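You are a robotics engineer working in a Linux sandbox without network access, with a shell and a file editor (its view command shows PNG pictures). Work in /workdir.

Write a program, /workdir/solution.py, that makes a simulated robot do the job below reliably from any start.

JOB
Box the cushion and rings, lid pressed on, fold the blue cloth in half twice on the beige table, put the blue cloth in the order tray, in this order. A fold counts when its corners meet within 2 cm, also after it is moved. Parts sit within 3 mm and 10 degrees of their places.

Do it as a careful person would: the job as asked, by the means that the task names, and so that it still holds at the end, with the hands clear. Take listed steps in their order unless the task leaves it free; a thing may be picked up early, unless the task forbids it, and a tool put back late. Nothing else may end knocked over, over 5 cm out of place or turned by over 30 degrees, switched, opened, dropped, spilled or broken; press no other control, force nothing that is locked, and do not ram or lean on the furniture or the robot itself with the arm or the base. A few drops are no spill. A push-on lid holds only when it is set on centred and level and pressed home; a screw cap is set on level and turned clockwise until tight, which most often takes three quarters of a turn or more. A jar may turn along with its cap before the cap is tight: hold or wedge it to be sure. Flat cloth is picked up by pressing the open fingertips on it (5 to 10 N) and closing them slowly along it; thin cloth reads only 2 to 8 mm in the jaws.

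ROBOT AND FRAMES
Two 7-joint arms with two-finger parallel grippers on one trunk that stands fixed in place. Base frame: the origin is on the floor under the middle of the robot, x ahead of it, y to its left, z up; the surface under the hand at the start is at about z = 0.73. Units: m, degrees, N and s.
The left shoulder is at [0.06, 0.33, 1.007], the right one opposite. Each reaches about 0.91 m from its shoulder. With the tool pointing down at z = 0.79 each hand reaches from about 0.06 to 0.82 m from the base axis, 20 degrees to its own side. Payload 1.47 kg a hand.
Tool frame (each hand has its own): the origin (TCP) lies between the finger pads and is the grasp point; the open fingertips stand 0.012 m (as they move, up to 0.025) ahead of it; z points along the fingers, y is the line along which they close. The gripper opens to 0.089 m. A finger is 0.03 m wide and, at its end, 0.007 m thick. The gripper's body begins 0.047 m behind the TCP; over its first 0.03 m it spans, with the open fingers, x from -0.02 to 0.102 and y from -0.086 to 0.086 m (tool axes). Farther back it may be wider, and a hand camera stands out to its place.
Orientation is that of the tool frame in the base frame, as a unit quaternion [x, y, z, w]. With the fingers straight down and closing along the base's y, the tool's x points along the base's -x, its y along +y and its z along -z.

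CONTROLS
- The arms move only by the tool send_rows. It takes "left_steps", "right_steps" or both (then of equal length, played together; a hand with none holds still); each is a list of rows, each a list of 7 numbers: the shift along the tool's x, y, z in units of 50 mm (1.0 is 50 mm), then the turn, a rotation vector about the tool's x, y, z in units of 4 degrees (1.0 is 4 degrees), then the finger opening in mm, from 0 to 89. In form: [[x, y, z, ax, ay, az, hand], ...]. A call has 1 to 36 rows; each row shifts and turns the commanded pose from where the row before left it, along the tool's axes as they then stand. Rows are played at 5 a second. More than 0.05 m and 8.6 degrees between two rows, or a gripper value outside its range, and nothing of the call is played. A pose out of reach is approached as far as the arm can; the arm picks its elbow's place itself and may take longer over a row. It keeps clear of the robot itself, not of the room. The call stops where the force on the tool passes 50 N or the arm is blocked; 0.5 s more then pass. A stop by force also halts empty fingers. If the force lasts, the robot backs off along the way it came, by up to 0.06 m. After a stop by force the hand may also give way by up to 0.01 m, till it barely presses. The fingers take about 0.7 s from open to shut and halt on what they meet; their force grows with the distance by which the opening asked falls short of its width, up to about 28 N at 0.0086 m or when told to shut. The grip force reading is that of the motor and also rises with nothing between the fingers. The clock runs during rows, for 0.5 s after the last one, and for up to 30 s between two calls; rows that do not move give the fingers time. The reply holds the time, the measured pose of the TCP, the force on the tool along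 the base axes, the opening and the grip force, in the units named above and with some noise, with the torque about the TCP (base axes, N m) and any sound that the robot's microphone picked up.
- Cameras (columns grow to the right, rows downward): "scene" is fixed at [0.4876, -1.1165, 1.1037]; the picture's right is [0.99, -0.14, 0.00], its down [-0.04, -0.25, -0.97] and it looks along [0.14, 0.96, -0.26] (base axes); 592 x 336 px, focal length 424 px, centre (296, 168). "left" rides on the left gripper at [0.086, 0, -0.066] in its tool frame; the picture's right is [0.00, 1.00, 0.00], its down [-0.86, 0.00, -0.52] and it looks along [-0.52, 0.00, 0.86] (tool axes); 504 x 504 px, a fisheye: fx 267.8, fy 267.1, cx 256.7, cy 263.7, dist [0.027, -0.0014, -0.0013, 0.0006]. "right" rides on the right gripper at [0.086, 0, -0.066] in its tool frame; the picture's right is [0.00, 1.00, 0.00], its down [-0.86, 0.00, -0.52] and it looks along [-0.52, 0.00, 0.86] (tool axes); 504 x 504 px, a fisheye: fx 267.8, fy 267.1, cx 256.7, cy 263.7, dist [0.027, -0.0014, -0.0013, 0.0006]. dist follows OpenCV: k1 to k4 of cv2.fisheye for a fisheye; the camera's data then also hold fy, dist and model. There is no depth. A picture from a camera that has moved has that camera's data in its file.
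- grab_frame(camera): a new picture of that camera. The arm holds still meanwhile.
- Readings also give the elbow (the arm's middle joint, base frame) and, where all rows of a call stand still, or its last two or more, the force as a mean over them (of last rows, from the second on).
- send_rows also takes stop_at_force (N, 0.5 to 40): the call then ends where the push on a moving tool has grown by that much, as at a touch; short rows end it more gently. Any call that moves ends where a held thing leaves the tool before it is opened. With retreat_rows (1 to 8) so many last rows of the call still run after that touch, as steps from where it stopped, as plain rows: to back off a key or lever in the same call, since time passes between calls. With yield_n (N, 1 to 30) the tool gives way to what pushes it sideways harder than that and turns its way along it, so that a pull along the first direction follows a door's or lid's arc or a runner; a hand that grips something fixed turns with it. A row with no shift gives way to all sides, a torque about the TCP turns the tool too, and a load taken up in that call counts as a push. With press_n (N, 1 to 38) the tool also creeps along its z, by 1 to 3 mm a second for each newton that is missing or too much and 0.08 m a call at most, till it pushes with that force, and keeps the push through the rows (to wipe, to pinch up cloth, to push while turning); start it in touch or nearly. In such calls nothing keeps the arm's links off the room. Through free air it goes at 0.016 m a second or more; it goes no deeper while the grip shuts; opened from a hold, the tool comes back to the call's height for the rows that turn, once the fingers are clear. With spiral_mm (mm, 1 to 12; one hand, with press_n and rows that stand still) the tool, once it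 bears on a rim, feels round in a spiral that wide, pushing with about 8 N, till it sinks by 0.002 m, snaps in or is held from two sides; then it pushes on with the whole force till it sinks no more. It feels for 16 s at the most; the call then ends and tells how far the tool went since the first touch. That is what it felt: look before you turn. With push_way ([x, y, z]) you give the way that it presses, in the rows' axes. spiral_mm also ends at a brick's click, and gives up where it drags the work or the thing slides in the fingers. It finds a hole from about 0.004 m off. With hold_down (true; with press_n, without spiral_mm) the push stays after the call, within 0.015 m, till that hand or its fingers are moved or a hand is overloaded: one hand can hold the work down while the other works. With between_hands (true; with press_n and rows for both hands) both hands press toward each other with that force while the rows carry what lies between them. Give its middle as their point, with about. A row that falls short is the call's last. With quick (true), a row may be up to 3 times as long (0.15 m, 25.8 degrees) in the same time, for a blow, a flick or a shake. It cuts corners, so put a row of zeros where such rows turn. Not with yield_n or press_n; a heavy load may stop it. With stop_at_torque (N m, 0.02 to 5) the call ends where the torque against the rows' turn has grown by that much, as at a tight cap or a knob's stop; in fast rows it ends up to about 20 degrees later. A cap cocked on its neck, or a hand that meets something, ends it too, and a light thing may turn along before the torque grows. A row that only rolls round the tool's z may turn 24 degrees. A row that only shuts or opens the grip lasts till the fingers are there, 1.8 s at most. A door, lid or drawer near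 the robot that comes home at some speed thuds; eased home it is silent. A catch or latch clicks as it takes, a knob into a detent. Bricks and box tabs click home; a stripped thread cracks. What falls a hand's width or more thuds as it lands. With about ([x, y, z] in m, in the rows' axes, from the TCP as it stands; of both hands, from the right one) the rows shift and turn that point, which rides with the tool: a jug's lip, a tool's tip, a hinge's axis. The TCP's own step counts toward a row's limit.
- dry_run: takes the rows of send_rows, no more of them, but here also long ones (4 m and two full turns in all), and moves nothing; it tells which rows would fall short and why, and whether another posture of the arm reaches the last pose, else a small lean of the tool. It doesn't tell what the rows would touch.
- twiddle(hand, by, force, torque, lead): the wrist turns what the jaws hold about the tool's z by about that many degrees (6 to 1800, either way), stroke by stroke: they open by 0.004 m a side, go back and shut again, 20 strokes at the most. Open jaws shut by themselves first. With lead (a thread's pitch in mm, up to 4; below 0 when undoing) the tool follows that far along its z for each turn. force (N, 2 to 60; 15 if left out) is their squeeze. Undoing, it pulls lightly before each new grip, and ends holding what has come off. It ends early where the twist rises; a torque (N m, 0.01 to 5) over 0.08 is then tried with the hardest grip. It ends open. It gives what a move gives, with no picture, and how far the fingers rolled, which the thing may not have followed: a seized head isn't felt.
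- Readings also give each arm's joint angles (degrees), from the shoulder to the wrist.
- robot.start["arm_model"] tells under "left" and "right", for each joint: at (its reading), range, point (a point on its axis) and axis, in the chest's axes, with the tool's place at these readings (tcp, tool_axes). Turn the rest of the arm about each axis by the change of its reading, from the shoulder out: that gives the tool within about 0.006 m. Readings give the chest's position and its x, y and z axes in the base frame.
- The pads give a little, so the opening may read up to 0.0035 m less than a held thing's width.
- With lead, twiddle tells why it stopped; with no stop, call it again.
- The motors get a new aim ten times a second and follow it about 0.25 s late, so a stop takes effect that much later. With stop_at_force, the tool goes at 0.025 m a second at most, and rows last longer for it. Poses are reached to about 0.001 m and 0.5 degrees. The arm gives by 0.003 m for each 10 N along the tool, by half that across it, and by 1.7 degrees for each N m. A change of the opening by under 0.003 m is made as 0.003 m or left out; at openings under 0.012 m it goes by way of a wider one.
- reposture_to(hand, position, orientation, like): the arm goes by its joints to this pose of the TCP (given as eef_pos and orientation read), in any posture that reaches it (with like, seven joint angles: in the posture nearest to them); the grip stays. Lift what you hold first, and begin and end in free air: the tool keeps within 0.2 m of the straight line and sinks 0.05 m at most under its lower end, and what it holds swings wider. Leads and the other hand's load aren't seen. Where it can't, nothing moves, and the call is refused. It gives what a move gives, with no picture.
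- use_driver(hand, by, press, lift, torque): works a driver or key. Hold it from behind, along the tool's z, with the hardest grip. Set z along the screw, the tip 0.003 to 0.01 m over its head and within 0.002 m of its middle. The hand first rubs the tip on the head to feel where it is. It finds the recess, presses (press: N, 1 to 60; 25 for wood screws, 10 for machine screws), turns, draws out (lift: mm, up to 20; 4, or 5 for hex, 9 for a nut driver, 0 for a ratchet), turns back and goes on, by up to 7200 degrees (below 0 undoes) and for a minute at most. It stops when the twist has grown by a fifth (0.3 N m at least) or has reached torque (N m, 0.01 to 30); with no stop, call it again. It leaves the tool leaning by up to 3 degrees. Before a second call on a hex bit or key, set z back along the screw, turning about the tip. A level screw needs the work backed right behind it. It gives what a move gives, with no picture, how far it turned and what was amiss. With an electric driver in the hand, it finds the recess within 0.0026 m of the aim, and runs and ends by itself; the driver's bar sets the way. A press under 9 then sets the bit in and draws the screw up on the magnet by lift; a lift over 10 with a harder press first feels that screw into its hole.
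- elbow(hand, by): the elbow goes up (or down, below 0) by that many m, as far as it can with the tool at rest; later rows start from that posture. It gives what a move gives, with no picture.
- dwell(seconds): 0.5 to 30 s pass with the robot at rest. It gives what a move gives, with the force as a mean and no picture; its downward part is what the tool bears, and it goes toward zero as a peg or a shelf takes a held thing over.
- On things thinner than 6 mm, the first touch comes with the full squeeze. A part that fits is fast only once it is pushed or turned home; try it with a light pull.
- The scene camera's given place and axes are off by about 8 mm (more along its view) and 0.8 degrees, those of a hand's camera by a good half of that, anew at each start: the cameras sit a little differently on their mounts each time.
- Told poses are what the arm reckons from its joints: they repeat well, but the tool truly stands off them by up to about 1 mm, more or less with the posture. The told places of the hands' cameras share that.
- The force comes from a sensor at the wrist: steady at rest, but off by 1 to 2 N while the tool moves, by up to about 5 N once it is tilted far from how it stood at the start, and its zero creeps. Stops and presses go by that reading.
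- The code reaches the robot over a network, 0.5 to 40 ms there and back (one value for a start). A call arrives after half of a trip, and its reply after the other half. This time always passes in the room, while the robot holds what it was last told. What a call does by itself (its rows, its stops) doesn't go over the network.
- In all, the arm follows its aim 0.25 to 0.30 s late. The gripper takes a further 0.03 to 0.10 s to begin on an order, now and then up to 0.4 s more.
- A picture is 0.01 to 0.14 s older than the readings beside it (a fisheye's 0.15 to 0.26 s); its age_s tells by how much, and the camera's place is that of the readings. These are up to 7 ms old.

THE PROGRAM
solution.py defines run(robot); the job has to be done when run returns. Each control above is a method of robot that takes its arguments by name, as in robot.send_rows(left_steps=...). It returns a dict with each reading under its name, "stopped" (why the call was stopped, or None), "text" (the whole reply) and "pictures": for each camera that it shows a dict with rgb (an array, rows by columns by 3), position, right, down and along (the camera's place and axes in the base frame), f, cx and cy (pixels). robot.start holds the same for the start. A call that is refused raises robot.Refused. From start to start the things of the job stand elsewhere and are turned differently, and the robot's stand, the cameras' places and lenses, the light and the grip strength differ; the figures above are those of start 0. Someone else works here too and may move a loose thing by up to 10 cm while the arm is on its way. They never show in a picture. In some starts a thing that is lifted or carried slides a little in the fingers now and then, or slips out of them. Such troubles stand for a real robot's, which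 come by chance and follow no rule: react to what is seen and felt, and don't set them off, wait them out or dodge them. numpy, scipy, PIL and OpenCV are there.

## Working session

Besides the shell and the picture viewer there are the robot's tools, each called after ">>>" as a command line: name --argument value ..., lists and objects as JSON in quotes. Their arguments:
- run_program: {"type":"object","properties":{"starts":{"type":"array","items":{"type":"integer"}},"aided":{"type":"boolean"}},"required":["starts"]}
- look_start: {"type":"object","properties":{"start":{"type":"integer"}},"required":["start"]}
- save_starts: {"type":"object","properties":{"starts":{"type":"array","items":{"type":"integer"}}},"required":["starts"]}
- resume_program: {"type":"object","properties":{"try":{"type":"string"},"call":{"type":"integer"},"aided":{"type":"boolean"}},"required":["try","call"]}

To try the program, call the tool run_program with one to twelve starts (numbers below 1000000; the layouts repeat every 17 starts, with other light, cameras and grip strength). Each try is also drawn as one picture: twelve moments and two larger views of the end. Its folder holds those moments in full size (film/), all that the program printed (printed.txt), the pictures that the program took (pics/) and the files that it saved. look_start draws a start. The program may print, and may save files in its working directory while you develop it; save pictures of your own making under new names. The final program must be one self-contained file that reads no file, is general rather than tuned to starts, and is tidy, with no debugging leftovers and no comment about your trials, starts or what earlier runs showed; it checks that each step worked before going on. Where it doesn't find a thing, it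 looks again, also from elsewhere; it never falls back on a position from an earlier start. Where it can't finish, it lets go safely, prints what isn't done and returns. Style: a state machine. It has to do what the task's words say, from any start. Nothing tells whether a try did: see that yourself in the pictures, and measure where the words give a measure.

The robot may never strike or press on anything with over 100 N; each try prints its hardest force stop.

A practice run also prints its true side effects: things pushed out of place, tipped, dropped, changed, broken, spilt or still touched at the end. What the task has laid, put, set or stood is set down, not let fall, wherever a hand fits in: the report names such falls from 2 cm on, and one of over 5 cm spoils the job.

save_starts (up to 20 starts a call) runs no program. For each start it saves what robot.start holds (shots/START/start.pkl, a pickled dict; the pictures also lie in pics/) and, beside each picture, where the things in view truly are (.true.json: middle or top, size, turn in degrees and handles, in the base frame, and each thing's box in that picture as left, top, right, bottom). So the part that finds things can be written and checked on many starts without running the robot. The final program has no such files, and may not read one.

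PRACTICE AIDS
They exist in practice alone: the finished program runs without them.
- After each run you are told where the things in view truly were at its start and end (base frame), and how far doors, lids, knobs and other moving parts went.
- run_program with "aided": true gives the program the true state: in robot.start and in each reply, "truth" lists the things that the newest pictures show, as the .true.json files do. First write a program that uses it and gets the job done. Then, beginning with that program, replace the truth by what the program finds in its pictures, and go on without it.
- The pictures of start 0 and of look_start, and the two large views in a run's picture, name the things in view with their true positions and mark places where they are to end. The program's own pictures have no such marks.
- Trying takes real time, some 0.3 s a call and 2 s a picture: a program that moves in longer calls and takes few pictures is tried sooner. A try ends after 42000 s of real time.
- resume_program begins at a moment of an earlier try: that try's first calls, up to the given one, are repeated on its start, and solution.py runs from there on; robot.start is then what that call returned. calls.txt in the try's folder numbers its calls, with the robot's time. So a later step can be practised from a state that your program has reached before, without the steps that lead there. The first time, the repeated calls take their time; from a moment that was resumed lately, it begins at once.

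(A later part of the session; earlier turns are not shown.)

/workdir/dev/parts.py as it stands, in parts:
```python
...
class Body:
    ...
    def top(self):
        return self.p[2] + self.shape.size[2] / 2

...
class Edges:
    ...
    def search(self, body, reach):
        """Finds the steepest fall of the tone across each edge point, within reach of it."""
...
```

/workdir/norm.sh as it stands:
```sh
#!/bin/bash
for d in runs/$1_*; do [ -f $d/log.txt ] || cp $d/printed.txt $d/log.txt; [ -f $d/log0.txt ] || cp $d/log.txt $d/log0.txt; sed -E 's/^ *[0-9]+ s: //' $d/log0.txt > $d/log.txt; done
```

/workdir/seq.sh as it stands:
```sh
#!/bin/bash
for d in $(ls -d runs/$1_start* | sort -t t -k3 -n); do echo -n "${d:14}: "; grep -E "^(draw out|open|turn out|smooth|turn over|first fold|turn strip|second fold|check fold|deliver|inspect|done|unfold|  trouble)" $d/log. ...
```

>>> run_program --starts '[130,131,132,133,134,135,136,137,138,139,140,141]' --aided true

```text
start 130: the program ran to its end; ended at 900 s after 501 calls; force stops 0; side effects: none; picture: runs/137_start130/film.png
truly, at the start (base frame, m): ring box middle [0.493, 0.011, 0.738], turned 90.0 degrees; ring cushion middle [0.314, -0.353, 0.748], turned -90.0 degrees; copper ring middle [0.429, -0.248, 0.75], turned -112.0 degrees; copper ring middle [0.591, -0.12, 0.741], turned 145.0 degrees; copper ring middle [0.471, -0.173, 0.75], turned 156.0 degrees; ring box lid middle [0.306, -0.172, 0.752], turned 80.0 degrees; blue cloth middle [0.404, 0.126, 0.746], its own corners [[0.448, 0.034, 0.731], [0.415, 0.13, 0.731], [0.313, 0.252, 0.731], [0.457, 0.09, 0.731]], 27% lying open; beige table top [0.646, 0.102, 0.73], turned 90.0 degrees; order tray top [0.433, 0.381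, 0.734], turned -98.0 degrees; grey work board middle [0.419, -0.211, 0.737], turned -87.0 degrees; order tray middle [0.433, 0.381, 0.744], turned -98.0 degrees
truly, at the end (base frame, m): ring box middle [0.617, -0.287, 0.738], turned 0.0 degrees; ring cushion middle [0.314, -0.354, 0.748], turned -90.0 degrees; copper ring middle [0.429, -0.25, 0.75], turned -112.0 degrees; copper ring middle [0.591, -0.12, 0.741], turned 145.0 degrees; copper ring middle [0.47, -0.174, 0.75], turned 156.0 degrees; ring box lid middle [0.292, -0.179, 0.745], turned 91.0 degrees; blue cloth middle [0.53, 0.059, 0.736], its own corners [[0.637, 0.205, 0.744], [0.437, 0.117, 0.731], [0.369, -0.074, 0.74], [0.659, -0.075, 0.731]], 66% lying open; beige table top [0.646, 0.102, 0.73], turned 90.0 degrees; order tray top [0.432, 0.387, 0.734], turned -100.0 degrees; order tray middle [0.432, 0.387, 0.744], turned -100.0 degrees; grey work board middle [0.419, -0.212, 0.737], turned -87.0 degrees

start 131: the program ran to its end; ended at 872 s after 429 calls; force stops 0; side effects: none; picture: runs/137_start131/film.png
truly, at the start (base frame, m): ring box middle [0.282, -0.201, 0.744], turned 179.0 degrees; ring cushion middle [0.475, -0.249, 0.75], turned -68.0 degrees; copper ring middle [0.342, -0.323, 0.75], turned -178.0 degrees; copper ring middle [0.523, -0.325, 0.741], turned 141.0 degrees; copper ring middle [0.348, -0.51, 0.741], turned -36.0 degrees; ring box lid middle [0.534, -0.466, 0.745], turned 21.0 degrees; blue cloth middle [0.409, 0.02, 0.748], its own corners [[0.445, -0.073, 0.731], [0.412, 0.028, 0.731], [0.361, 0.14, 0.731], [0.505, 0.013, 0.731]], 27% lying open; beige table top [0.596, 0.002, 0.73], turned 90.0 degrees; order tray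 top [0.418, 0.262, 0.734], turned -116.0 degrees; grey work board middle [0.362, -0.336, 0.737], turned -93.0 degrees; order tray middle [0.418, 0.262, 0.744], turned -116.0 degrees
truly, at the end (base frame, m): ring box middle [0.626, -0.369, 0.738], turned -180.0 degrees; ring cushion middle [0.448, -0.27, 0.751], turned -22.0 degrees; copper ring middle [0.338, -0.345, 0.75], turned -176.0 degrees; copper ring middle [0.523, -0.325, 0.741], turned 141.0 degrees; copper ring middle [0.348, -0.51, 0.741], turned -36.0 degrees; ring box lid middle [0.534, -0.466, 0.745], turned 21.0 degrees; blue cloth middle [0.505, -0.092, 0.734], its own corners [[0.377, -0.237, 0.735], [0.663, -0.195, 0.737], [0.645, 0.06, 0.745], [0.371, 0.024, 0.731]], 84% lying open; beige table top [0.596, 0.002, 0.73], turned 90.0 degrees; order tray top [0.418, 0.262, 0.734], turned -116.0 degrees; grey work board middle [0.356, -0.357, 0.737], turned -91.0 degrees; order tray middle [0.418, 0.262, 0.744], turned -116.0 degrees

start 132: the program ran to its end; ended at 837 s after 472 calls; force stops 0; side effects: none; picture: runs/137_start132/film.png
truly, at the start (base frame, m): ring box middle [0.554, -0.224, 0.738], turned 30.0 degrees; ring cushion middle [0.348, 0.099, 0.742], turned -22.0 degrees; copper ring middle [0.335, -0.171, 0.75], turned -167.0 degrees; copper ring middle [0.355, -0.265, 0.75], turned 149.0 degrees; copper ring middle [0.434, -0.266, 0.75], turned -52.0 degrees; ring box lid middle [0.266, -0.253, 0.753], turned -94.0 degrees; blue cloth middle [0.4, 0.226, 0.745], its own corners [[0.44, 0.129, 0.731], [0.41, 0.233, 0.731], [0.346, 0.345, 0.731], [0.478, 0.197, 0.731]], 29% lying open; beige table top [0.596, 0.202, 0.73], turned 90.0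 degrees; order tray top [0.414, 0.532, 0.734], turned -112.0 degrees; grey work board middle [0.356, -0.163, 0.737], turned -89.0 degrees; order tray middle [0.414, 0.532, 0.744], turned -112.0 degrees
truly, at the end (base frame, m): ring box middle [0.55, -0.119, 0.738], turned 0.0 degrees; ring cushion middle [0.262, 0.104, 0.742], turned -27.0 degrees; copper ring middle [0.336, -0.172, 0.75], turned -167.0 degrees; copper ring middle [0.355, -0.265, 0.75], turned 149.0 degrees; copper ring middle [0.434, -0.267, 0.75], turned -52.0 degrees; ring box lid middle [0.266, -0.254, 0.753], turned -94.0 degrees; blue cloth middle [0.402, 0.162, 0.736], its own corners [[0.454, 0.32, 0.731], [0.46, 0.01, 0.748], [0.472, 0.004, 0.732], [0.43, 0.311, 0.731]], 42% lying open; beige table top [0.596, 0.202, 0.73], turned 90.0 degrees; order tray top [0.414, 0.532, 0.734], turned -112.0 degrees; grey work board middle [0.356, -0.163, 0.737], turned -89.0 degrees; order tray middle [0.414, 0.532, 0.744], turned -112.0 degrees

start 133: the program ran to its end; ended at 933 s after 522 calls; force stops 0; side effects: none; picture: runs/137_start133/film.png
truly, at the start (base frame, m): ring box middle [0.43, 0.023, 0.738], turned -92.0 degrees; ring cushion middle [0.624, -0.26, 0.742], turned -126.0 degrees; copper ring middle [0.419, -0.231, 0.75], turned 83.0 degrees; copper ring middle [0.426, -0.147, 0.75], turned -30.0 degrees; copper ring middle [0.278, -0.159, 0.741], turned 119.0 degrees; ring box lid middle [0.501, -0.113, 0.754], turned 41.0 degrees; blue cloth middle [0.441, 0.179, 0.747], its own corners [[0.476, 0.059, 0.737], [0.443, 0.174, 0.731], [0.326, 0.285, 0.731], [0.511, 0.195, 0.731]], 31% lying open; beige table top [0.646, 0.152, 0.73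], turned 90.0 degrees; order tray top [0.432, 0.451, 0.734], turned -100.0 degrees; grey work board middle [0.416, -0.198, 0.737], turned -90.0 degrees; order tray middle [0.432, 0.451, 0.744], turned -100.0 degrees
truly, at the end (base frame, m): ring box middle [0.6, -0.157, 0.738], turned -179.0 degrees; ring cushion middle [0.624, -0.26, 0.742], turned -126.0 degrees; copper ring middle [0.418, -0.234, 0.75], turned 83.0 degrees; copper ring middle [0.428, -0.15, 0.75], turned -33.0 degrees; copper ring middle [0.278, -0.159, 0.741], turned 119.0 degrees; ring box lid middle [0.501, -0.115, 0.754], turned 42.0 degrees; blue cloth middle [0.534, 0.082, 0.737], its own corners [[0.685, 0.216, 0.733], [0.412, 0.126, 0.739], [0.385, -0.06, 0.731], [0.667, -0.008, 0.75]], 65% lying open; beige table top [0.646, 0.152, 0.73], turned 90.0 degrees; order tray top [0.432, 0.451, 0.734], turned -100.0 degrees; order tray middle [0.432, 0.451, 0.744], turned -100.0 degrees; grey work board middle [0.416, -0.201, 0.737], turned -91.0 degrees

start 134: the program ran to its end; ended at 1019 s after 582 calls; force stops 0; side effects: none; picture: runs/137_start134/film.png
truly, at the start (base frame, m): ring box middle [0.54, -0.356, 0.738], turned -178.0 degrees; ring cushion middle [0.288, -0.325, 0.746], turned -102.0 degrees; copper ring middle [0.413, -0.207, 0.75], turned 57.0 degrees; copper ring middle [0.578, -0.075, 0.741], turned 122.0 degrees; copper ring middle [0.365, -0.051, 0.741], turned -95.0 degrees; ring box lid middle [0.528, -0.251, 0.753], turned 39.0 degrees; blue cloth middle [0.393, 0.121, 0.748], its own corners [[0.435, 0.026, 0.731], [0.397, 0.132, 0.731], [0.299, 0.236, 0.731], [0.427, 0.113, 0.731]], 25% lying open; beige table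 top [0.646, 0.152, 0.73], turned 90.0 degrees; order tray top [0.435, 0.5, 0.734], turned -90.0 degrees; grey work board middle [0.416, -0.198, 0.737], turned -90.0 degrees
truly, at the end (base frame, m): ring box middle [0.662, -0.276, 0.738], turned -180.0 degrees; ring cushion middle [0.285, -0.332, 0.746], turned -105.0 degrees; copper ring middle [0.409, -0.213, 0.75], turned 60.0 degrees; copper ring middle [0.578, -0.075, 0.741], turned 122.0 degrees; copper ring middle [0.324, -0.079, 0.734], turned -87.0 degrees; ring box lid middle [0.526, -0.252, 0.753], turned 42.0 degrees; blue cloth middle [0.407, 0.113, 0.736], its own corners [[0.39, -0.026, 0.733], [0.49, 0.076, 0.732], [0.379, 0.333, 0.735], [0.54, 0.125, 0.747]], 50% lying open; beige table top [0.646, 0.152, 0.73], turned 90.0 degrees; order tray top [0.435, 0.5, 0.734], turned -90.0 degrees; grey work board middle [0.411, -0.205, 0.737], turned -87.0 degrees; order tray middle [0.435, 0.5, 0.744], turned -90.0 degrees

start 135: the program ran to its end; ended at 927 s after 507 calls; force stops 0; side effects: none; picture: runs/137_start135/film.png
truly, at the start (base frame, m): ring box middle [0.319, -0.092, 0.747], turned -8.0 degrees; ring cushion middle [0.502, -0.052, 0.75], turned 45.0 degrees; copper ring middle [0.368, -0.207, 0.75], turned -85.0 degrees; copper ring middle [0.329, -0.26, 0.75], turned 154.0 degrees; copper ring middle [0.324, -0.336, 0.741], turned -121.0 degrees; ring box lid middle [0.624, -0.234, 0.745], turned 150.0 degrees; blue cloth middle [0.414, 0.175, 0.746], its own corners [[0.485, 0.106, 0.731], [0.417, 0.185, 0.731], [0.295, 0.23, 0.731], [0.475, 0.167, 0.731]], 25% lying open; beige table top [0.646, 0.152, 0.73], turned 90.0 degrees; order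 tray top [0.443, 0.501, 0.734], turned -86.0 degrees; grey work board middle [0.406, -0.177, 0.737], turned -85.0 degrees; order tray middle [0.443, 0.501, 0.744], turned -86.0 degrees
truly, at the end (base frame, m): ring box middle [0.596, -0.12, 0.738], turned 0.0 degrees; ring cushion middle [0.52, -0.084, 0.748], turned 35.0 degrees; copper ring middle [0.37, -0.218, 0.75], turned -84.0 degrees; copper ring middle [0.332, -0.272, 0.75], turned 155.0 degrees; copper ring middle [0.324, -0.336, 0.741], turned -121.0 degrees; ring box lid middle [0.624, -0.234, 0.745], turned 150.0 degrees; blue cloth middle [0.567, 0.146, 0.734], its own corners [[0.584, 0.035, 0.738], [0.621, 0.324, 0.742], [0.395, 0.243, 0.731], [0.496, 0.062, 0.734]], 66% lying open; beige table top [0.646, 0.152, 0.73], turned 90.0 degrees; order tray top [0.443, 0.501, 0.734], turned -86.0 degrees; grey work board middle [0.407, -0.187, 0.737], turned -84.0 degrees; order tray middle [0.443, 0.501, 0.744], turned -86.0 degrees

start 136: the program ran to its end; ended at 981 s after 599 calls; force stops 0; side effects: none; picture: runs/137_start136/film.png
truly, at the start (base frame, m): ring box middle [0.346, -0.172, 0.746], turned 132.0 degrees; ring cushion middle [0.556, -0.238, 0.742], turned -166.0 degrees; copper ring middle [0.394, -0.297, 0.75], turned -97.0 degrees; copper ring middle [0.593, -0.387, 0.741], turned 5.0 degrees; copper ring middle [0.251, -0.288, 0.741], turned -143.0 degrees; ring box lid middle [0.422, -0.386, 0.754], turned 14.0 degrees; blue cloth middle [0.414, 0.066, 0.751], its own corners [[0.482, 0.007, 0.731], [0.414, 0.086, 0.731], [0.319, 0.152, 0.731], [0.475, 0.034, 0.736]], 18% lying open; beige table top [0.596, 0.052, 0.73], turned 90.0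 degrees; order tray top [0.431, 0.35, 0.734], turned -103.0 degrees; grey work board middle [0.366, -0.298, 0.737], turned -90.0 degrees; order tray middle [0.431, 0.35, 0.744], turned -103.0 degrees
truly, at the end (base frame, m): ring box middle [0.602, -0.318, 0.738], turned -180.0 degrees; ring cushion middle [0.556, -0.238, 0.742], turned -166.0 degrees; copper ring middle [0.394, -0.297, 0.75], turned -97.0 degrees; copper ring middle [0.593, -0.387, 0.741], turned 5.0 degrees; copper ring middle [0.251, -0.288, 0.741], turned -143.0 degrees; ring box lid middle [0.422, -0.386, 0.754], turned 14.0 degrees; blue cloth middle [0.421, 0.359, 0.748], its own corners [[0.476, 0.273, 0.746], [0.474, 0.274, 0.744], [0.474, 0.267, 0.736], [0.481, 0.285, 0.744]], 21% lying open; beige table top [0.596, 0.052, 0.73], turned 90.0 degrees; order tray top [0.431, 0.35, 0.734], turned -103.0 degrees; order tray middle [0.431, 0.35, 0.744], turned -103.0 degrees; grey work board middle [0.366, -0.298, 0.737], turned -90.0 degrees

start 137: the program ran to its end; ended at 805 s after 400 calls; force stops 1, the hardest at 50 N; side effects: none; picture: runs/137_start137/film.png
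truly, at the start (base frame, m): ring box middle [0.389, -0.129, 0.746], turned -106.0 degrees; ring cushion middle [0.358, -0.028, 0.742], turned -17.0 degrees; copper ring middle [0.392, -0.258, 0.75], turned -29.0 degrees; copper ring middle [0.292, -0.219, 0.75], turned -93.0 degrees; copper ring middle [0.496, -0.242, 0.741], turned 1.0 degrees; ring box lid middle [0.288, -0.15, 0.754], turned -17.0 degrees; blue cloth middle [0.454, 0.051, 0.746], its own corners [[0.51, -0.028, 0.731], [0.457, 0.06, 0.731], [0.365, 0.16, 0.731], [0.518, 0.037, 0.731]], 28% lying open; beige table top [0.596, 0.102, 0.73], turned 90.0 degrees; order tray top [0.419, 0.434, 0.734], turned -73.0 degrees; grey work board middle [0.361, -0.256, 0.737], turned -87.0 degrees; order tray middle [0.419, 0.434, 0.744], turned -73.0 degrees
truly, at the end (base frame, m): ring box middle [0.559, -0.322, 0.738], turned -180.0 degrees; ring cushion middle [0.273, -0.022, 0.742], turned -5.0 degrees; copper ring middle [0.392, -0.258, 0.75], turned -29.0 degrees; copper ring middle [0.292, -0.219, 0.75], turned -93.0 degrees; copper ring middle [0.496, -0.242, 0.741], turned 1.0 degrees; ring box lid middle [0.288, -0.15, 0.754], turned -17.0 degrees; blue cloth middle [0.533, 0.065, 0.734], its own corners [[0.679, 0.224, 0.746], [0.691, -0.056, 0.745], [0.394, -0.1, 0.731], [0.404, 0.181, 0.737]], 88% lying open; beige table top [0.596, 0.102, 0.73], turned 90.0 degrees; order tray top [0.419, 0.434, 0.734], turned -73.0 degrees; order tray middle [0.419, 0.434, 0.744], turned -73.0 degrees; grey work board middle [0.361, -0.256, 0.737], turned -87.0 degrees

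start 138: the program ran to its end; ended at 978 s after 535 calls; force stops 0; side effects: none; picture: runs/137_start138/film.png
truly, at the start (base frame, m): ring box middle [0.422, -0.08, 0.747], turned 107.0 degrees; ring cushion middle [0.402, -0.2, 0.751], turned -42.0 degrees; copper ring middle [0.492, -0.164, 0.75], turned -36.0 degrees; copper ring middle [0.514, -0.086, 0.75], turned -63.0 degrees; copper ring middle [0.607, 0.03, 0.741], turned 71.0 degrees; ring box lid middle [0.624, -0.122, 0.751], turned 79.0 degrees; blue cloth middle [0.522, 0.2, 0.747], its own corners [[0.576, 0.117, 0.733], [0.513, 0.198, 0.731], [0.444, 0.309, 0.731], [0.566, 0.224, 0.731]], 24% lying open; beige table top [0.696, 0.202, 0.73], turned 90.0 degrees; order tray top [0.48, 0.528, 0.734], turned -116.0 degrees; grey work board middle [0.498, -0.155, 0.737], turned -86.0 degrees; order tray middle [0.48, 0.528, 0.744], turned -116.0 degrees
truly, at the end (base frame, m): ring box middle [0.687, -0.229, 0.738], turned 0.0 degrees; ring cushion middle [0.402, -0.2, 0.751], turned -42.0 degrees; copper ring middle [0.492, -0.164, 0.75], turned -36.0 degrees; copper ring middle [0.514, -0.086, 0.75], turned -63.0 degrees; copper ring middle [0.591, -0.017, 0.741], turned -108.0 degrees; ring box lid middle [0.624, -0.122, 0.751], turned 79.0 degrees; blue cloth middle [0.455, 0.133, 0.736], its own corners [[0.567, 0.096, 0.737], [0.416, 0.343, 0.745], [0.604, 0.125, 0.731], [0.449, -0.01, 0.731]], 46% lying open; beige table top [0.696, 0.202, 0.73], turned 90.0 degrees; order tray top [0.48, 0.529, 0.734], turned -116.0 degrees; grey work board middle [0.498, -0.155, 0.737], turned -86.0 degrees; order tray middle [0.48, 0.529, 0.744], turned -116.0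 degrees

start 139: the program ran to its end; ended at 815 s after 429 calls; force stops 0; side effects: none; picture: runs/137_start139/film.png
truly, at the start (base frame, m): ring box middle [0.292, -0.216, 0.747], turned 126.0 degrees; ring cushion middle [0.439, -0.122, 0.751], turned -162.0 degrees; copper ring middle [0.392, -0.191, 0.75], turned 118.0 degrees; copper ring middle [0.266, -0.353, 0.741], turned -18.0 degrees; copper ring middle [0.324, -0.357, 0.741], turned 132.0 degrees; ring box lid middle [0.292, -0.05, 0.754], turned -125.0 degrees; blue cloth middle [0.431, 0.129, 0.746], its own corners [[0.494, 0.043, 0.731], [0.43, 0.132, 0.731], [0.338, 0.237, 0.731], [0.498, 0.132, 0.731]], 28% lying open; beige table top [0.596, 0.152, 0.73], turned 90.0 degrees; order tray top [0.382, 0.446, 0.734], turned -100.0 degrees; grey work board middle [0.377, -0.156, 0.737], turned -75.0 degrees; order tray middle [0.382, 0.446, 0.744], turned -100.0 degrees
truly, at the end (base frame, m): ring box middle [0.593, -0.21, 0.738], turned -180.0 degrees; ring cushion middle [0.431, -0.126, 0.751], turned -159.0 degrees; copper ring middle [0.387, -0.196, 0.75], turned 121.0 degrees; copper ring middle [0.266, -0.353, 0.741], turned -18.0 degrees; copper ring middle [0.324, -0.357, 0.741], turned 132.0 degrees; ring box lid middle [0.278, -0.061, 0.754], turned -99.0 degrees; blue cloth middle [0.471, 0.166, 0.732], its own corners [[0.624, 0.321, 0.734], [0.368, 0.271, 0.731], [0.312, 0.017, 0.731], [0.624, 0.015, 0.745]], 93% lying open; beige table top [0.596, 0.152, 0.73], turned 90.0 degrees; order tray top [0.382, 0.446, 0.734], turned -100.0 degrees; order tray middle [0.382, 0.446, 0.744], turned -100.0 degrees; grey work board middle [0.371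, -0.164, 0.737], turned -73.0 degrees

start 140: the program ran to its end; ended at 1012 s after 624 calls; force stops 0; side effects: none; picture: runs/137_start140/film.png
truly, at the start (base frame, m): ring box middle [0.303, -0.178, 0.744], turned -107.0 degrees; ring cushion middle [0.372, -0.375, 0.742], turned -14.0 degrees; copper ring middle [0.448, -0.226, 0.75], turned 115.0 degrees; copper ring middle [0.416, -0.264, 0.75], turned -111.0 degrees; copper ring middle [0.483, -0.142, 0.75], turned 137.0 degrees; ring box lid middle [0.623, -0.088, 0.745], turned -115.0 degrees; blue cloth middle [0.454, 0.107, 0.745], its own corners [[0.505, 0.022, 0.731], [0.441, 0.1, 0.731], [0.36, 0.228, 0.731], [0.521, 0.087, 0.731]], 26% lying open; beige table top [0.646, 0.152, 0.73], turned 90.0 degrees; order tray top [0.432, 0.491, 0.734], turned -107.0 degrees; grey work board middle [0.416, -0.198, 0.737], turned -90.0 degrees; order tray middle [0.432, 0.491, 0.744], turned -107.0 degrees
truly, at the end (base frame, m): ring box middle [0.616, -0.277, 0.738], turned 180.0 degrees; ring cushion middle [0.372, -0.375, 0.742], turned -14.0 degrees; copper ring middle [0.448, -0.226, 0.75], turned 115.0 degrees; copper ring middle [0.416, -0.264, 0.75], turned -111.0 degrees; copper ring middle [0.483, -0.142, 0.75], turned 137.0 degrees; ring box lid middle [0.623, -0.088, 0.745], turned -115.0 degrees; blue cloth middle [0.459, 0.17, 0.742], its own corners [[0.475, 0.267, 0.735], [0.405, 0.206, 0.734], [0.613, 0.094, 0.737], [0.575, 0.087, 0.734]], 32% lying open; beige table top [0.646, 0.152, 0.73], turned 90.0 degrees; order tray top [0.432, 0.491, 0.734], turned -107.0 degrees; grey work board middle [0.416, -0.198, 0.737], turned -90.0 degrees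; order tray middle [0.432, 0.491, 0.744], turned -107.0 degrees

start 141: the program ran to its end; ended at 920 s after 523 calls; force stops 0; side effects: gift ring1 on the floor; picture: runs/137_start141/film.png
truly, at the start (base frame, m): ring box middle [0.472, -0.085, 0.747], turned -116.0 degrees; ring cushion middle [0.619, -0.094, 0.749], turned -25.0 degrees; copper ring middle [0.498, -0.162, 0.75], turned 151.0 degrees; copper ring middle [0.407, -0.055, 0.75], turned 154.0 degrees; copper ring middle [0.343, -0.206, 0.741], turned -109.0 degrees; ring box lid middle [0.588, -0.328, 0.751], turned -54.0 degrees; blue cloth middle [0.486, 0.169, 0.746], its own corners [[0.537, 0.081, 0.731], [0.478, 0.174, 0.731], [0.423, 0.294, 0.731], [0.552, 0.193, 0.731]], 25% lying open; beige table top [0.696, 0.152, 0.73], turned 90.0 degrees; order tray top [0.535, 0.469, 0.734], turned -86.0 degrees; grey work board middle [0.492, -0.183, 0.737], turned -97.0 degrees; order tray middle [0.535, 0.469, 0.744], turned -86.0 degrees
truly, at the end (base frame, m): ring box middle [0.678, -0.257, 0.738], turned -180.0 degrees; ring cushion middle [0.607, -0.097, 0.748], turned -21.0 degrees; copper ring middle [0.489, -0.175, 0.75], turned 155.0 degrees; copper ring middle [0.343, -0.206, 0.741], turned -109.0 degrees; ring box lid middle [0.591, -0.333, 0.751], turned -50.0 degrees; blue cloth middle [0.537, 0.142, 0.732], its own corners [[0.379, -0.008, 0.735], [0.434, 0.257, 0.736], [0.688, 0.297, 0.743], [0.684, -0.017, 0.743]], 94% lying open; beige table top [0.696, 0.152, 0.73], turned 90.0 degrees; order tray top [0.535, 0.469, 0.734], turned -86.0 degrees; grey work board middle [0.484, -0.196, 0.737], turned -93.0 degrees; order tray middle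 [0.535, 0.469, 0.744], turned -86.0 degrees
```

```bash
cd /workdir; ./norm.sh 137; ./seq.sh 137; for d in runs/137_*; do echo ${d:14}; grep -E "(first_|second) (dropped|ironed)|MEET|STRIP" $d/log.txt | cut -c8-110; done
```

```text
130: D o D o o D o o s T s F1 t F2 D o D o D o o ! 
131: D o D o D o o ! o D o D o D o o O s T s T s T ! 
132: D o o O s F1 t F2 C ! D o D o D o D o D o ! 
133: D o o O s F1 t F2 C DL i ! D o D o D o D o D o o D ! O ! ! 
134: D o o O s F1 t F2 C ! D o o F1 t F2 ! F2 ! F2 ! F2 ! D o D o D o D o o ! 
135: D o o O s T s F1 t F2 C ! D o D o D o o o ! 
136: D o o s F1 D o o D o o s T F1 t F2 ! F2 C DL i ! D ! 
137: D o o s T s T ! T ! T ! D o o o o D o o D o o ! 
138: D o o O s T ! s F1 t F2 C DL i ! D o D o D o D o D o o ! 
139: D o o ! o F1 D o D o D o D o D o D o D o o O ! O s ! 
140: D o o O F1 t F2 C DL i ! D o o s F1 t F2 C ! D o D o ! 
141: D o o ! o ! o s F1 t F2 C ! D o o o D o O s T ! ! 
130
  first_ dropped  29,9,28 14,3,2 slid 3,2 -9,14
  first_ ironed   22,6,26 9,2,5 slid -1,3 -8,16
  first_ ironed   5,0,24 4,2,5 slid -22,7 -10,20
  first_ ironed   10,-4,24 1,-2,4 slid -36,2 -14,16
STRIP turn strip [10, -4, 24] [1, -2, 4]
  second dropped  2,0,5 22,22,49 29,3,42 slid 4,0
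  second ironed   3,-2,1 -29,-12,8 -19,-14,4 slid -18,-4 XY 34 3D 34
  second ironed   3,-1,1 -26,-17,8 -16,-18,4 slid -36,-6 XY 33 3D 34
  second ironed   3,-1,1 -28,-16,8 -18,-17,4 slid -37,-6 XY 34 3D 35
131
132
  first_ dropped  33,5,20 66,-10,1 slid 4,-1 4,0
  first_ ironed   17,1,13 20,-3,16 slid 2,-1 -3,3
  first_ ironed   4,1,5 9,-3,15 slid 0,2 -24,4
  first_ ironed   3,-1,4 6,-2,13 slid -2,1 -26,4
STRIP turn strip [3, -1, 4] [6, -2, 13]
  second dropped  1,2,7 16,-2,21 32,-6,20 slid -4,6
  second ironed   2,2,6 17,-3,20 32,-10,18 slid -9,6 XY 34 3D 38
  second ironed   1,2,5 10,-6,17 20,-17,17 slid -33,14 XY 27 3D 31
  second ironed   1,2,4 10,-5,16 19,-18,15 slid -35,14 XY 27 3D 30
MEET r False XY 27>27 3D 30>30 1,15 1,17 23,1 11,12 dz 16
133
  first_ dropped  30,2,25 20,19,3 slid 2,1 0,2
  first_ ironed   6,0,11 18,8,13 slid -1,2 -9,6
  first_ ironed   5,0,10 -10,16,14 slid -2,2 -8,8
  first_ ironed   4,-2,9 -12,17,10 slid -3,1 -9,12
STRIP turn strip [4, -2, 9] [-12, 17, 10]
  second dropped  -17,-11,10 -2,-9,21 10,-12,19 slid 3,3
  second ironed   -17,-12,10 -3,-9,21 2,-12,19 slid 7,0 XY 21 3D 23
  second ironed   -18,-11,9 -13,-9,18 -4,-13,15 slid 5,0 XY 21 3D 24
  second ironed   -17,-11,9 -14,-10,16 -4,-15,14 slid 4,-1 XY 20 3D 23
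MEET r True XY 20>21 3D 23>21 1,4 17,2 18,16 0,6 dz 2
MEET l False XY 22>23 3D 25>23 3,5 16,8 7,18 24,13 dz 1
134
  first_ dropped  26,10,12 10,-2,7 slid -2,2 6,3
  first_ ironed   25,9,11 6,1,8 slid -4,3 6,3
  first_ ironed   10,7,16 6,2,8 slid -15,4 4,5
  first_ ironed   12,8,16 6,4,5 slid -15,3 4,6
STRIP turn strip [12, 8, 16] [6, 4, 5]
  second dropped  -3,6,5 12,-5,1 22,-6,16 slid -3,6
  second ironed   -3,7,6 17,-9,0 22,-11,9 slid -3,7 XY 31 3D 31
  second ironed   -3,7,6 17,-10,0 22,-12,7 slid -6,9 XY 31 3D 31
  second ironed   -3,7,6 16,-10,0 22,-13,6 slid -5,8 XY 32 3D 32
MEET r False XY 32>33 3D 32>33 3,12 22,2 1,19 27,-1 dz 5
  first_ dropped  75,6,3 62,3,-9 slid -21,1 9,-2
  first_ ironed   -11,7,-3 -24,-9,4 slid -26,-1 7,-3
  first_ ironed   -19,5,-4 -24,-7,8 slid -38,-2 2,-1
  first_ ironed   -23,0,-1 -25,-10,3 slid -47,-5 1,-5
STRIP turn strip [-23, 0, -1] [-25, -10, 3]
135
  first_ dropped  26,2,6 -4,-12,-7 slid 0,-6 5,-6
  first_ ironed   11,8,1 -4,-11,-6 slid 1,-6 -3,-4
  first_ ironed   11,11,1 -8,-8,-4 slid 0,-13 -30,-12
  first_ ironed   7,8,3 -10,-11,-5 slid -21,-30 -33,-27
STRIP turn strip [7, 8, 3] [-10, -11, -5]
  second dropped  -11,17,6 31,-3,17 14,22,20 slid 2,-2
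  second ironed   -14,15,-1 19,-2,13 10,18,-3 slid -6,-8 XY 37 3D 40
  second ironed   -15,16,3 7,6,3 12,19,6 slid -9,-13 XY 27 3D 27
  second ironed   -15,17,4 8,-3,3 12,16,5 slid -11,-14 XY 30 3D 30
MEET r False XY 30>31 3D 30>31 13,5 23,2 0,23 28,19 dz 5
136
  first_ dropped  31,-1,13 7,-1,0 slid -10,2 6,-2
  first_ ironed   35,-2,14 5,-2,1 slid -12,4 6,-2
  first_ ironed   26,-2,15 1,-2,1 slid -14,6 6,-3
  first_ ironed   22,-15,26 8,-27,-5 slid -41,1 -14,-6
STRIP draw out [14, -12, 0] [1, -198, 10]
  first_ dropped  35,5,4 16,-19,8 slid 5,3 5,0
  first_ ironed   26,4,7 15,-17,7 slid 3,1 -2,4
  first_ ironed   1,2,3 12,-15,8 slid 1,6 -14,6
  first_ ironed   0,2,3 9,-9,15 slid 2,7 -16,4
STRIP turn strip [0, 2, 3] [9, -9, 15]
  second ironed   11,9,15 313,-10,7 313,-11,2 slid 2,5 XY 313 3D 313
  second dropped  11,8,15 11,-2,19 31,-2,23 slid 2,1
  second ironed   10,7,15 10,-2,19 29,-4,23 slid -5,5 XY 29 3D 37
  second ironed   8,5,14 7,-2,18 21,-6,18 slid -7,5 XY 22 3D 28
  second ironed   7,4,14 7,-2,17 20,-7,16 slid -7,3 XY 21 3D 27
MEET r True XY 21>20 3D 27>20 4,6 2,7 5,4 22,2 dz 1
MEET l False XY 18>19 3D 20>19 9,1 2,1 8,0 22,-2 dz 1
137
138
  first_ dropped  43,-5,1 43,5,23 slid 12,-5 3,-9
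  first_ ironed   4,0,-4 13,3,11 slid 4,-9 0,-8
  first_ ironed   -3,5,-4 3,1,4 slid -23,-13 -4,-3
  first_ ironed   -6,4,0 2,2,4 slid -30,-17 -3,-4
STRIP turn strip [-6, 4, 0] [2, 2, 4]
  second dropped  -2,2,4 0,11,18 20,13,15 slid -2,2
  second ironed   -2,2,3 -1,8,13 17,6,10 slid -3,3 XY 19 3D 21
  second ironed   -2,1,2 -1,6,10 17,10,9 slid -5,4 XY 21 3D 22
  second ironed   -2,1,2 -3,5,11 12,8,9 slid -32,-26 XY 16 3D 17
MEET r True XY 16>17 3D 17>17 4,5 2,5 1,9 17,13 dz 3
MEET l False XY 31>30 3D 32>31 4,1 4,7 6,6 29,17 dz 6
139
  first_ dropped  12,5,15 -3,-2,13 slid -1,3 -9,2
  first_ ironed   -13,8,6 -4,-2,13 slid -17,5 -6,9
  first_ ironed   -16,6,3 -19,-4,4 slid -16,1 -30,2
  first_ ironed   -10,10,1 -20,-3,6 slid -24,-14 -25,-16
STRIP draw out [-10, 10, 1] [-20, -3, 6]
140
  first_ dropped  45,-4,2 60,-4,17 slid -1,0 -1,0
  first_ ironed   9,-4,14 17,-6,16 slid -1,3 -9,-2
  first_ ironed   2,-5,8 6,-1,14 slid -11,1 -7,-5
  first_ ironed   -2,3,9 9,7,13 slid -32,6 -8,-1
STRIP turn strip [-2, 3, 9] [9, 7, 13]
  second dropped  -5,5,8 1,-3,12 19,2,25 slid 1,2
  second ironed   -6,5,7 1,-3,12 13,4,25 slid -5,2 XY 19 3D 28
  second ironed   -6,4,2 -2,-6,6 5,0,17 slid -24,17 XY 12 3D 19
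  second ironed   -5,4,1 -2,-6,5 5,-6,18 slid -26,16 XY 14 3D 22
MEET r True XY 14>12 3D 22>12 6,10 6,3 0,13 7,5 dz 3
MEET l False XY 18>19 3D 22>19 3,0 1,7 6,1 20,8 dz 2
  first_ dropped  56,10,-6 -2,-12,4 slid -15,6 10,4
  first_ ironed   -6,9,8 -4,-5,0 slid -18,6 9,5
  first_ ironed   -15,7,-1 -10,-3,0 slid -23,5 8,4
  first_ ironed   -15,6,-1 -12,-2,0 slid -21,8 7,4
STRIP turn strip [-15, 6, -1] [-12, -2, 0]
  second dropped  -3,-10,0 0,-17,6 24,-5,21 slid 9,5
  second ironed   -3,-11,0 -1,-17,5 11,-5,10 slid 5,6 XY 17 3D 18
  second ironed   -4,-10,0 -2,-17,5 5,-8,9 slid 1,6 XY 17 3D 18
  second ironed   -4,-10,0 -1,-17,5 5,-11,8 slid -1,7 XY 17 3D 18
MEET r False XY 17>16 3D 18>16 5,20 2,10 3,4 10,10 dz 2
141
  first_ dropped  51,10,13 2,-11,13 slid 17,-9 1,-10
  first_ ironed   3,4,5 2,-12,18 slid 11,-8 -5,-10
  first_ ironed   0,1,4 -7,-8,19 slid 15,-11 -19,-15
  first_ ironed   1,0,5 -8,-6,15 slid 13,-12 -19,-14
STRIP turn strip [1, 0, 5] [-8, -6, 15]
  second dropped  4,-10,13 18,-10,18 38,-14,23 slid -3,10
  second ironed   4,-9,12 15,-10,16 26,-14,21 slid 2,0 XY 30 3D 36
  second ironed   3,-10,12 12,-10,14 25,-15,21 slid 1,0 XY 29 3D 36
  second ironed   3,-10,12 10,-11,12 24,-16,20 slid 1,0 XY 29 3D 35
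MEET r False XY 29>29 3D 35>35 3,15 4,6 11,4 26,-1 dz 21
```

```bash
cd /workdir; cat > rs.py <<'EOF'
import sys,re,cv2,numpy as np
rows=[]
for s in sys.argv[1:]:
    L=open(f'runs/{s}/log.txt').read().split('\n'); i=next(i for i,l in enumerate(L) if l.startswith('first fold')); i=next(j for j in range(i,len(L)) if L[j].startswith('draw out'))
    k=max(j for j in range(i) if re.search(r'top\d+',L[j])); ns=[int(m) for l in L[k:] for m in re.findall(r'top(\d+)',l)][:8]
    ims=[cv2.resize(cv2.imread(f'runs/{s}/top{n:02d}.png'),(234,216)) for n in ns]; ims+=[np.zeros_like(ims[0])]*(8-len(ims)); rows.append(np.hstack(ims))
    print(s,[' '.join(l.split()[:4]) for l in L[i:] if ' pinch ' in l][:8])
cv2.imwrite('v/a.png',np.vstack(rows))
EOF
python3 rs.py 137_start130 137_start132 137_start133 137_start135 137_start138 137_start139; grep -h trouble runs/137_*/log.txt | sort | uniq -c; grep -B6 -A3 "50 N\|passe" runs/137_start137/log.txt | cut -c1-200 | head -30
```

```text
137_start130 ['712.9 pinch l 4.6mm', '761.0 pinch l 4.2mm', '802.8 pinch l 5.7mm', '829.9 pinch r 2.3mm', '869.7 pinch r 2.3mm']
137_start132 ['508.9 pinch l 4.0mm', '550.6 pinch l 6.8mm', '583.1 pinch r 4.4mm', '626.4 pinch l 3.5mm', '654.8 pinch r 3.3mm', '701.2 pinch l 4.0mm', '732.2 pinch r 3.5mm', '777.5 pinch l 4.4mm']
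137_start133 ['589.1 pinch l 3.7mm', '635.1 pinch l 2.7mm', '679.5 pinch l 4.1mm', '720.3 pinch l 8.8mm', '760.8 pinch l 2.4mm', '787.5 pinch r 2.4mm', '829.8 pinch r 2.0mm', '877.1 pinch l 0.0mm']
137_start135 ['687.0 pinch l 5.3mm', '732.9 pinch l 3.6mm', '782.1 pinch l 2.4mm', '814.7 pinch r 3.6mm', '860.4 pinch r 2.9mm', '895.6 pinch r 2.9mm']
137_start138 ['723.3 pinch l 3.9mm', '770.6 pinch l 3.9mm', '818.2 pinch l 5.5mm', '862.3 pinch l 2.8mm', '908.0 pinch l 2.1mm', '940.0 pinch r 2.3mm']
137_start139 ['309.6 pinch l 4.4mm', '350.8 pinch l 2.3mm', '390.8 pinch l 4.8mm', '434.2 pinch l 2.9mm', '479.3 pinch l 4.0mm', '524.5 pinch l 2.9mm', '568.8 pinch l 3.6mm', '600.8 pinch r 3.6mm']
      4   trouble: a corner of the cloth does not show clearly
      2   trouble: a hand cannot reach its place
      1   trouble: a layer stayed behind
     10   trouble: the cloth is not between the fingers
      5   trouble: the cloth's corners do not meet
      4   trouble: the cloth's corners no longer meet
     12   trouble: time cap
turn over
 340.1 pinch l 2.8mm 4N r 0.0mm 23N l@[361, 204] lean 4 cant 4 r@[333, -46] lean 4 cant -4
  trouble: the cloth is not between the fingers
size up
 359.5 observe top8 cover 1.07 true [290, 304, 311, 268] quad [314, 310, 302, 313] flaw 17
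turn over
 369.4 send {'stopped in row 8 (right hand)': 'the force on the tool passed its limit at 50 N (the readings are from after the stop); the commanded pose is now the measured one'} stopped in row 8 (rig
 370.5 pinch l 2.4mm 9N r 0.0mm 20N l@[370, 207] lean 2 cant 2 r@[313, -30] lean 2 cant -2
  trouble: the cloth is not between the fingers
size up
```

View /workdir/v/a.png

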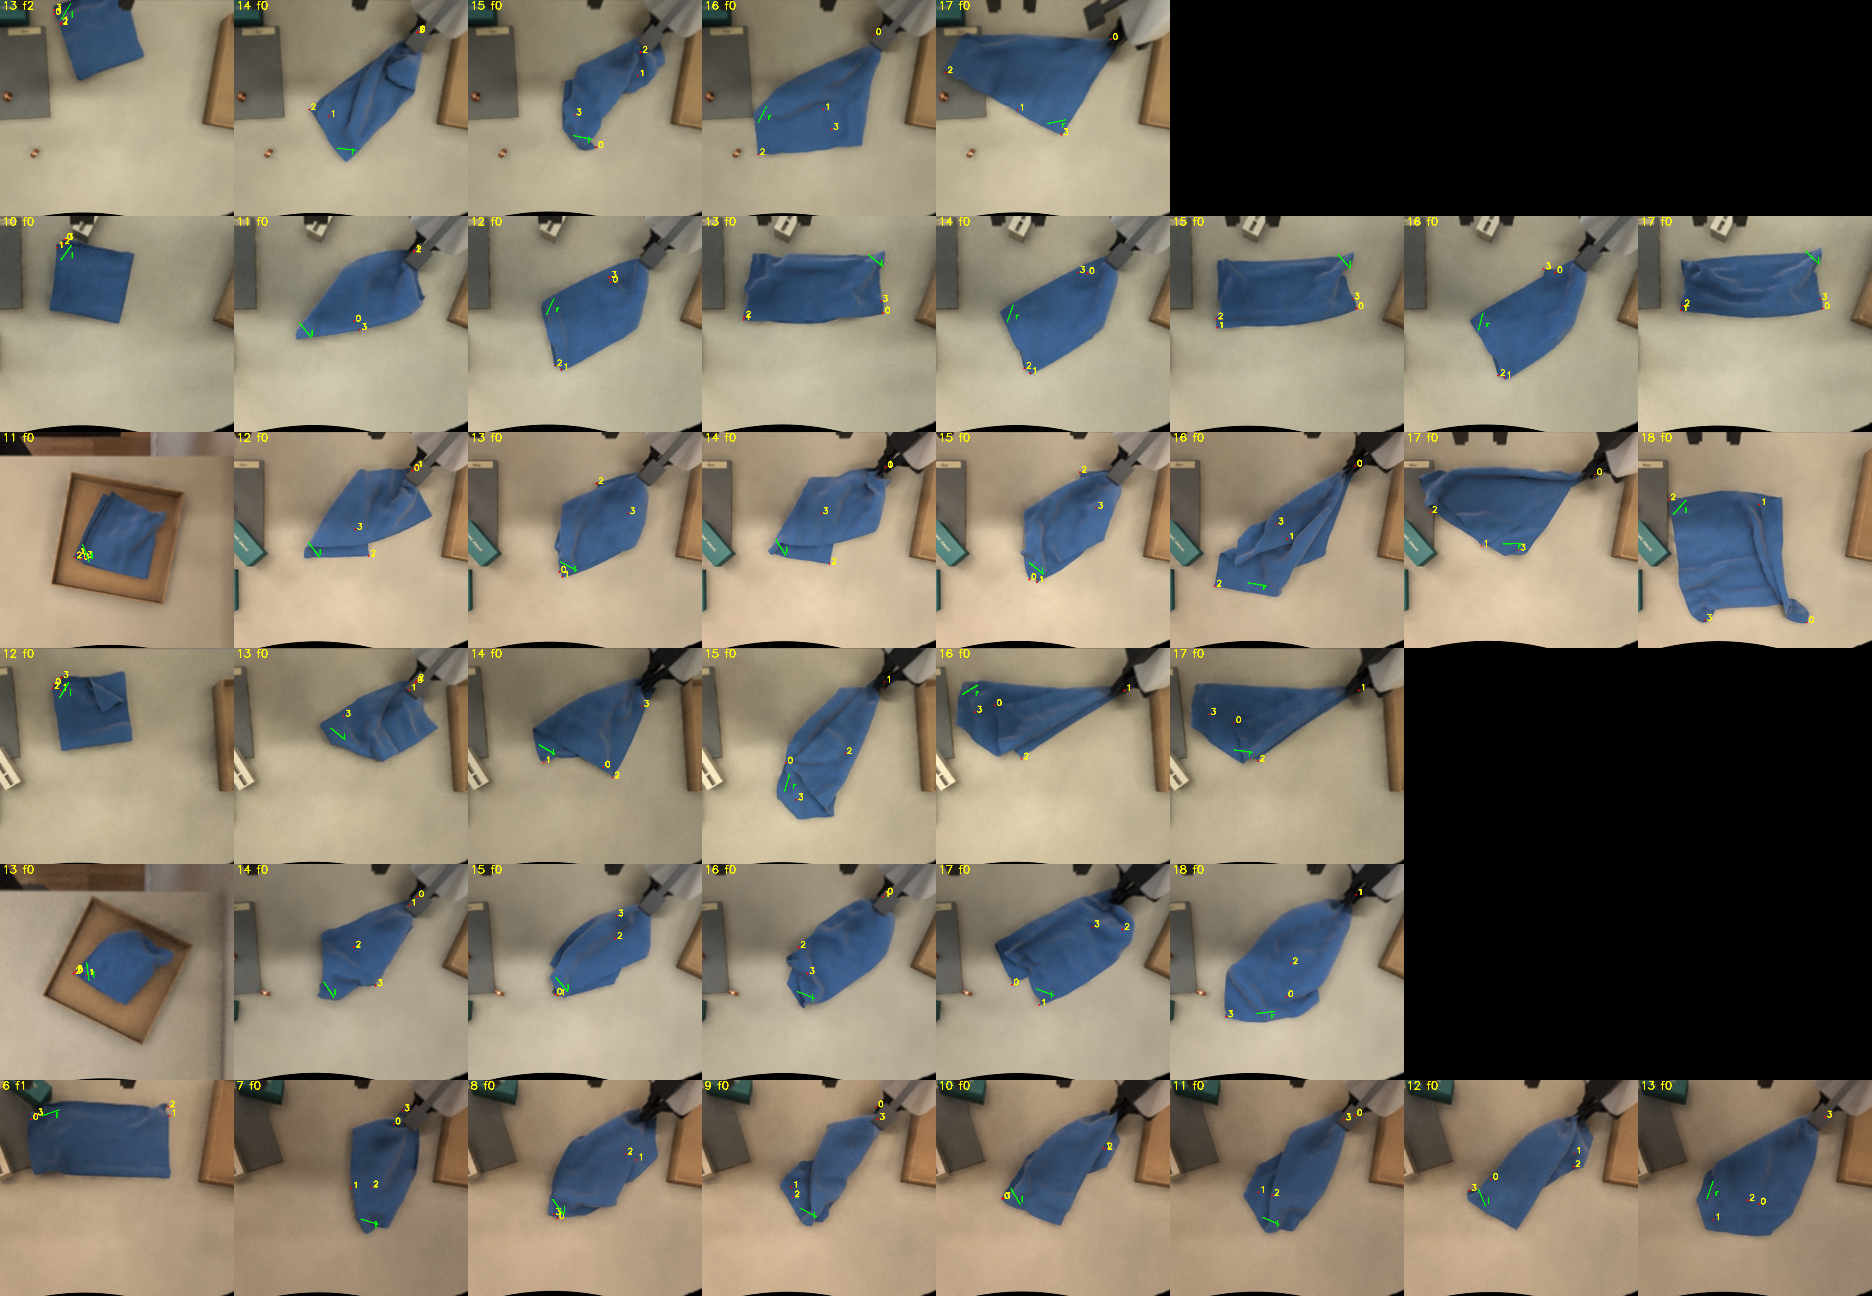

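```bash
cd /workdir; grep -l "def peel" dev/*.py; grep -h -A22 "def peel" dev/folding_v10.py dev/folding_v9.py dev/folding_v8.py| head -30; grep -h -A6 "^peel" runs/*/log.txt | grep " pinch" | awk '{print $4}' | tr '\n' ' '
```

```text
dev/folding_v11.py
4.0mm 2.5mm 3.2mm 2.7mm 
```

```bash
cd /workdir; grep -h -A24 "def peel" dev/folding_v11.py; for f in $(grep -l "^peel" runs/*/log.txt); do echo $f; grep -A8 "^peel" $f | cut -c1-130 | head -24; done; grep -n PLEATS dev/folding_v*.py | head -4
```

```text
    def peel(self):
        """Folds back the upper layers of a stack of corners: the sweeping finger passes over the lowest."""
        tip = self.outline.rim[np.argmax(self.outline.rim @ direction(self.open_way))]
        inward, thickness = self.outline.inward(tip), self.stacked * self.PRESSED_LAYER - 0.0025
        self.stacked = 1
        self.withdraw({"right": Cell.PARK["right"]})
        self.pinch({"left": tip + 0.016 * inward}, self.square_yaws({"left": heading(inward)}), 56, 10,
                   heading(inward), thickness)
        start = self.rig.pose("left")
        self.go({"left": [start.shifted(at(0.03 * inward, 0.03)), start.shifted(at(0.075 * inward, 0.01))]}, step=0.015)
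        self.drop()
        return "size up"

    def draw_out(self):
        """Hangs the cloth by a corner and trails it out along its diagonal."""
        outline, tips = self.outline, self.outline.rim[::3]
        way = self.open_way
        if way is None:
            corner = plainest(outline.corners) if outline.cover > 0.55 else None
            way = heading((corner.p if corner else SHOULDER["left"]) - outline.centre)
        grips = (Grip.near(tip, outline.inward(tip), 0.03) for tip in tips[np.argsort(-tips @ direction(way))])
        grip = next((grip for grip in grips
                     if self.level(grip.xy) and np.linalg.norm(grip.xy - SHOULDER["left"]) < 0.74), None)
        if grip is None:
            return "fetch"
runs/127_start92/log.txt
peel
 596.8 pinch l 4.0mm 28N l@[341, 20] lean 8 cant -8
size up
 609.8 observe top2 cover 0.27 true [154, 15, 21, 124] quad [138, 164, 159, 167] flaw 8
draw out
 628.6 pinch l 2.5mm 28N l@[371, 20] lean 0 cant -0
open
 643.5 observe top3 cover 0.33
size up
--
peel
1003.8 pinch l 3.2mm 28N l@[385, 16] lean 0 cant -0
size up
1015.6 observe top13 cover 0.48
draw out
1034.4 pinch l 2.7mm 28N l@[394, 118] lean 0 cant -0
open
1049.8 observe top14 cover 0.37 true [210, 103, 136, 35] quad [227, 198, 331, 77] flaw 30
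size up
dev/folding_v10.py:82:    PLEATS = ((0.03, 40, 10), (0.052, 30, 7), (0.04, 26, 5.5))
dev/folding_v10.py:365:        inset, opening, force = self.PLEATS[self.draws % len(self.PLEATS)]
dev/folding_v8.py:82:    PLEATS = ((0.03, 40, 10), (0.052, 30, 7), (0.04, 26, 5.5))
dev/folding_v8.py:365:        inset, opening, force = self.PLEATS[self.draws % len(self.PLEATS)]
```

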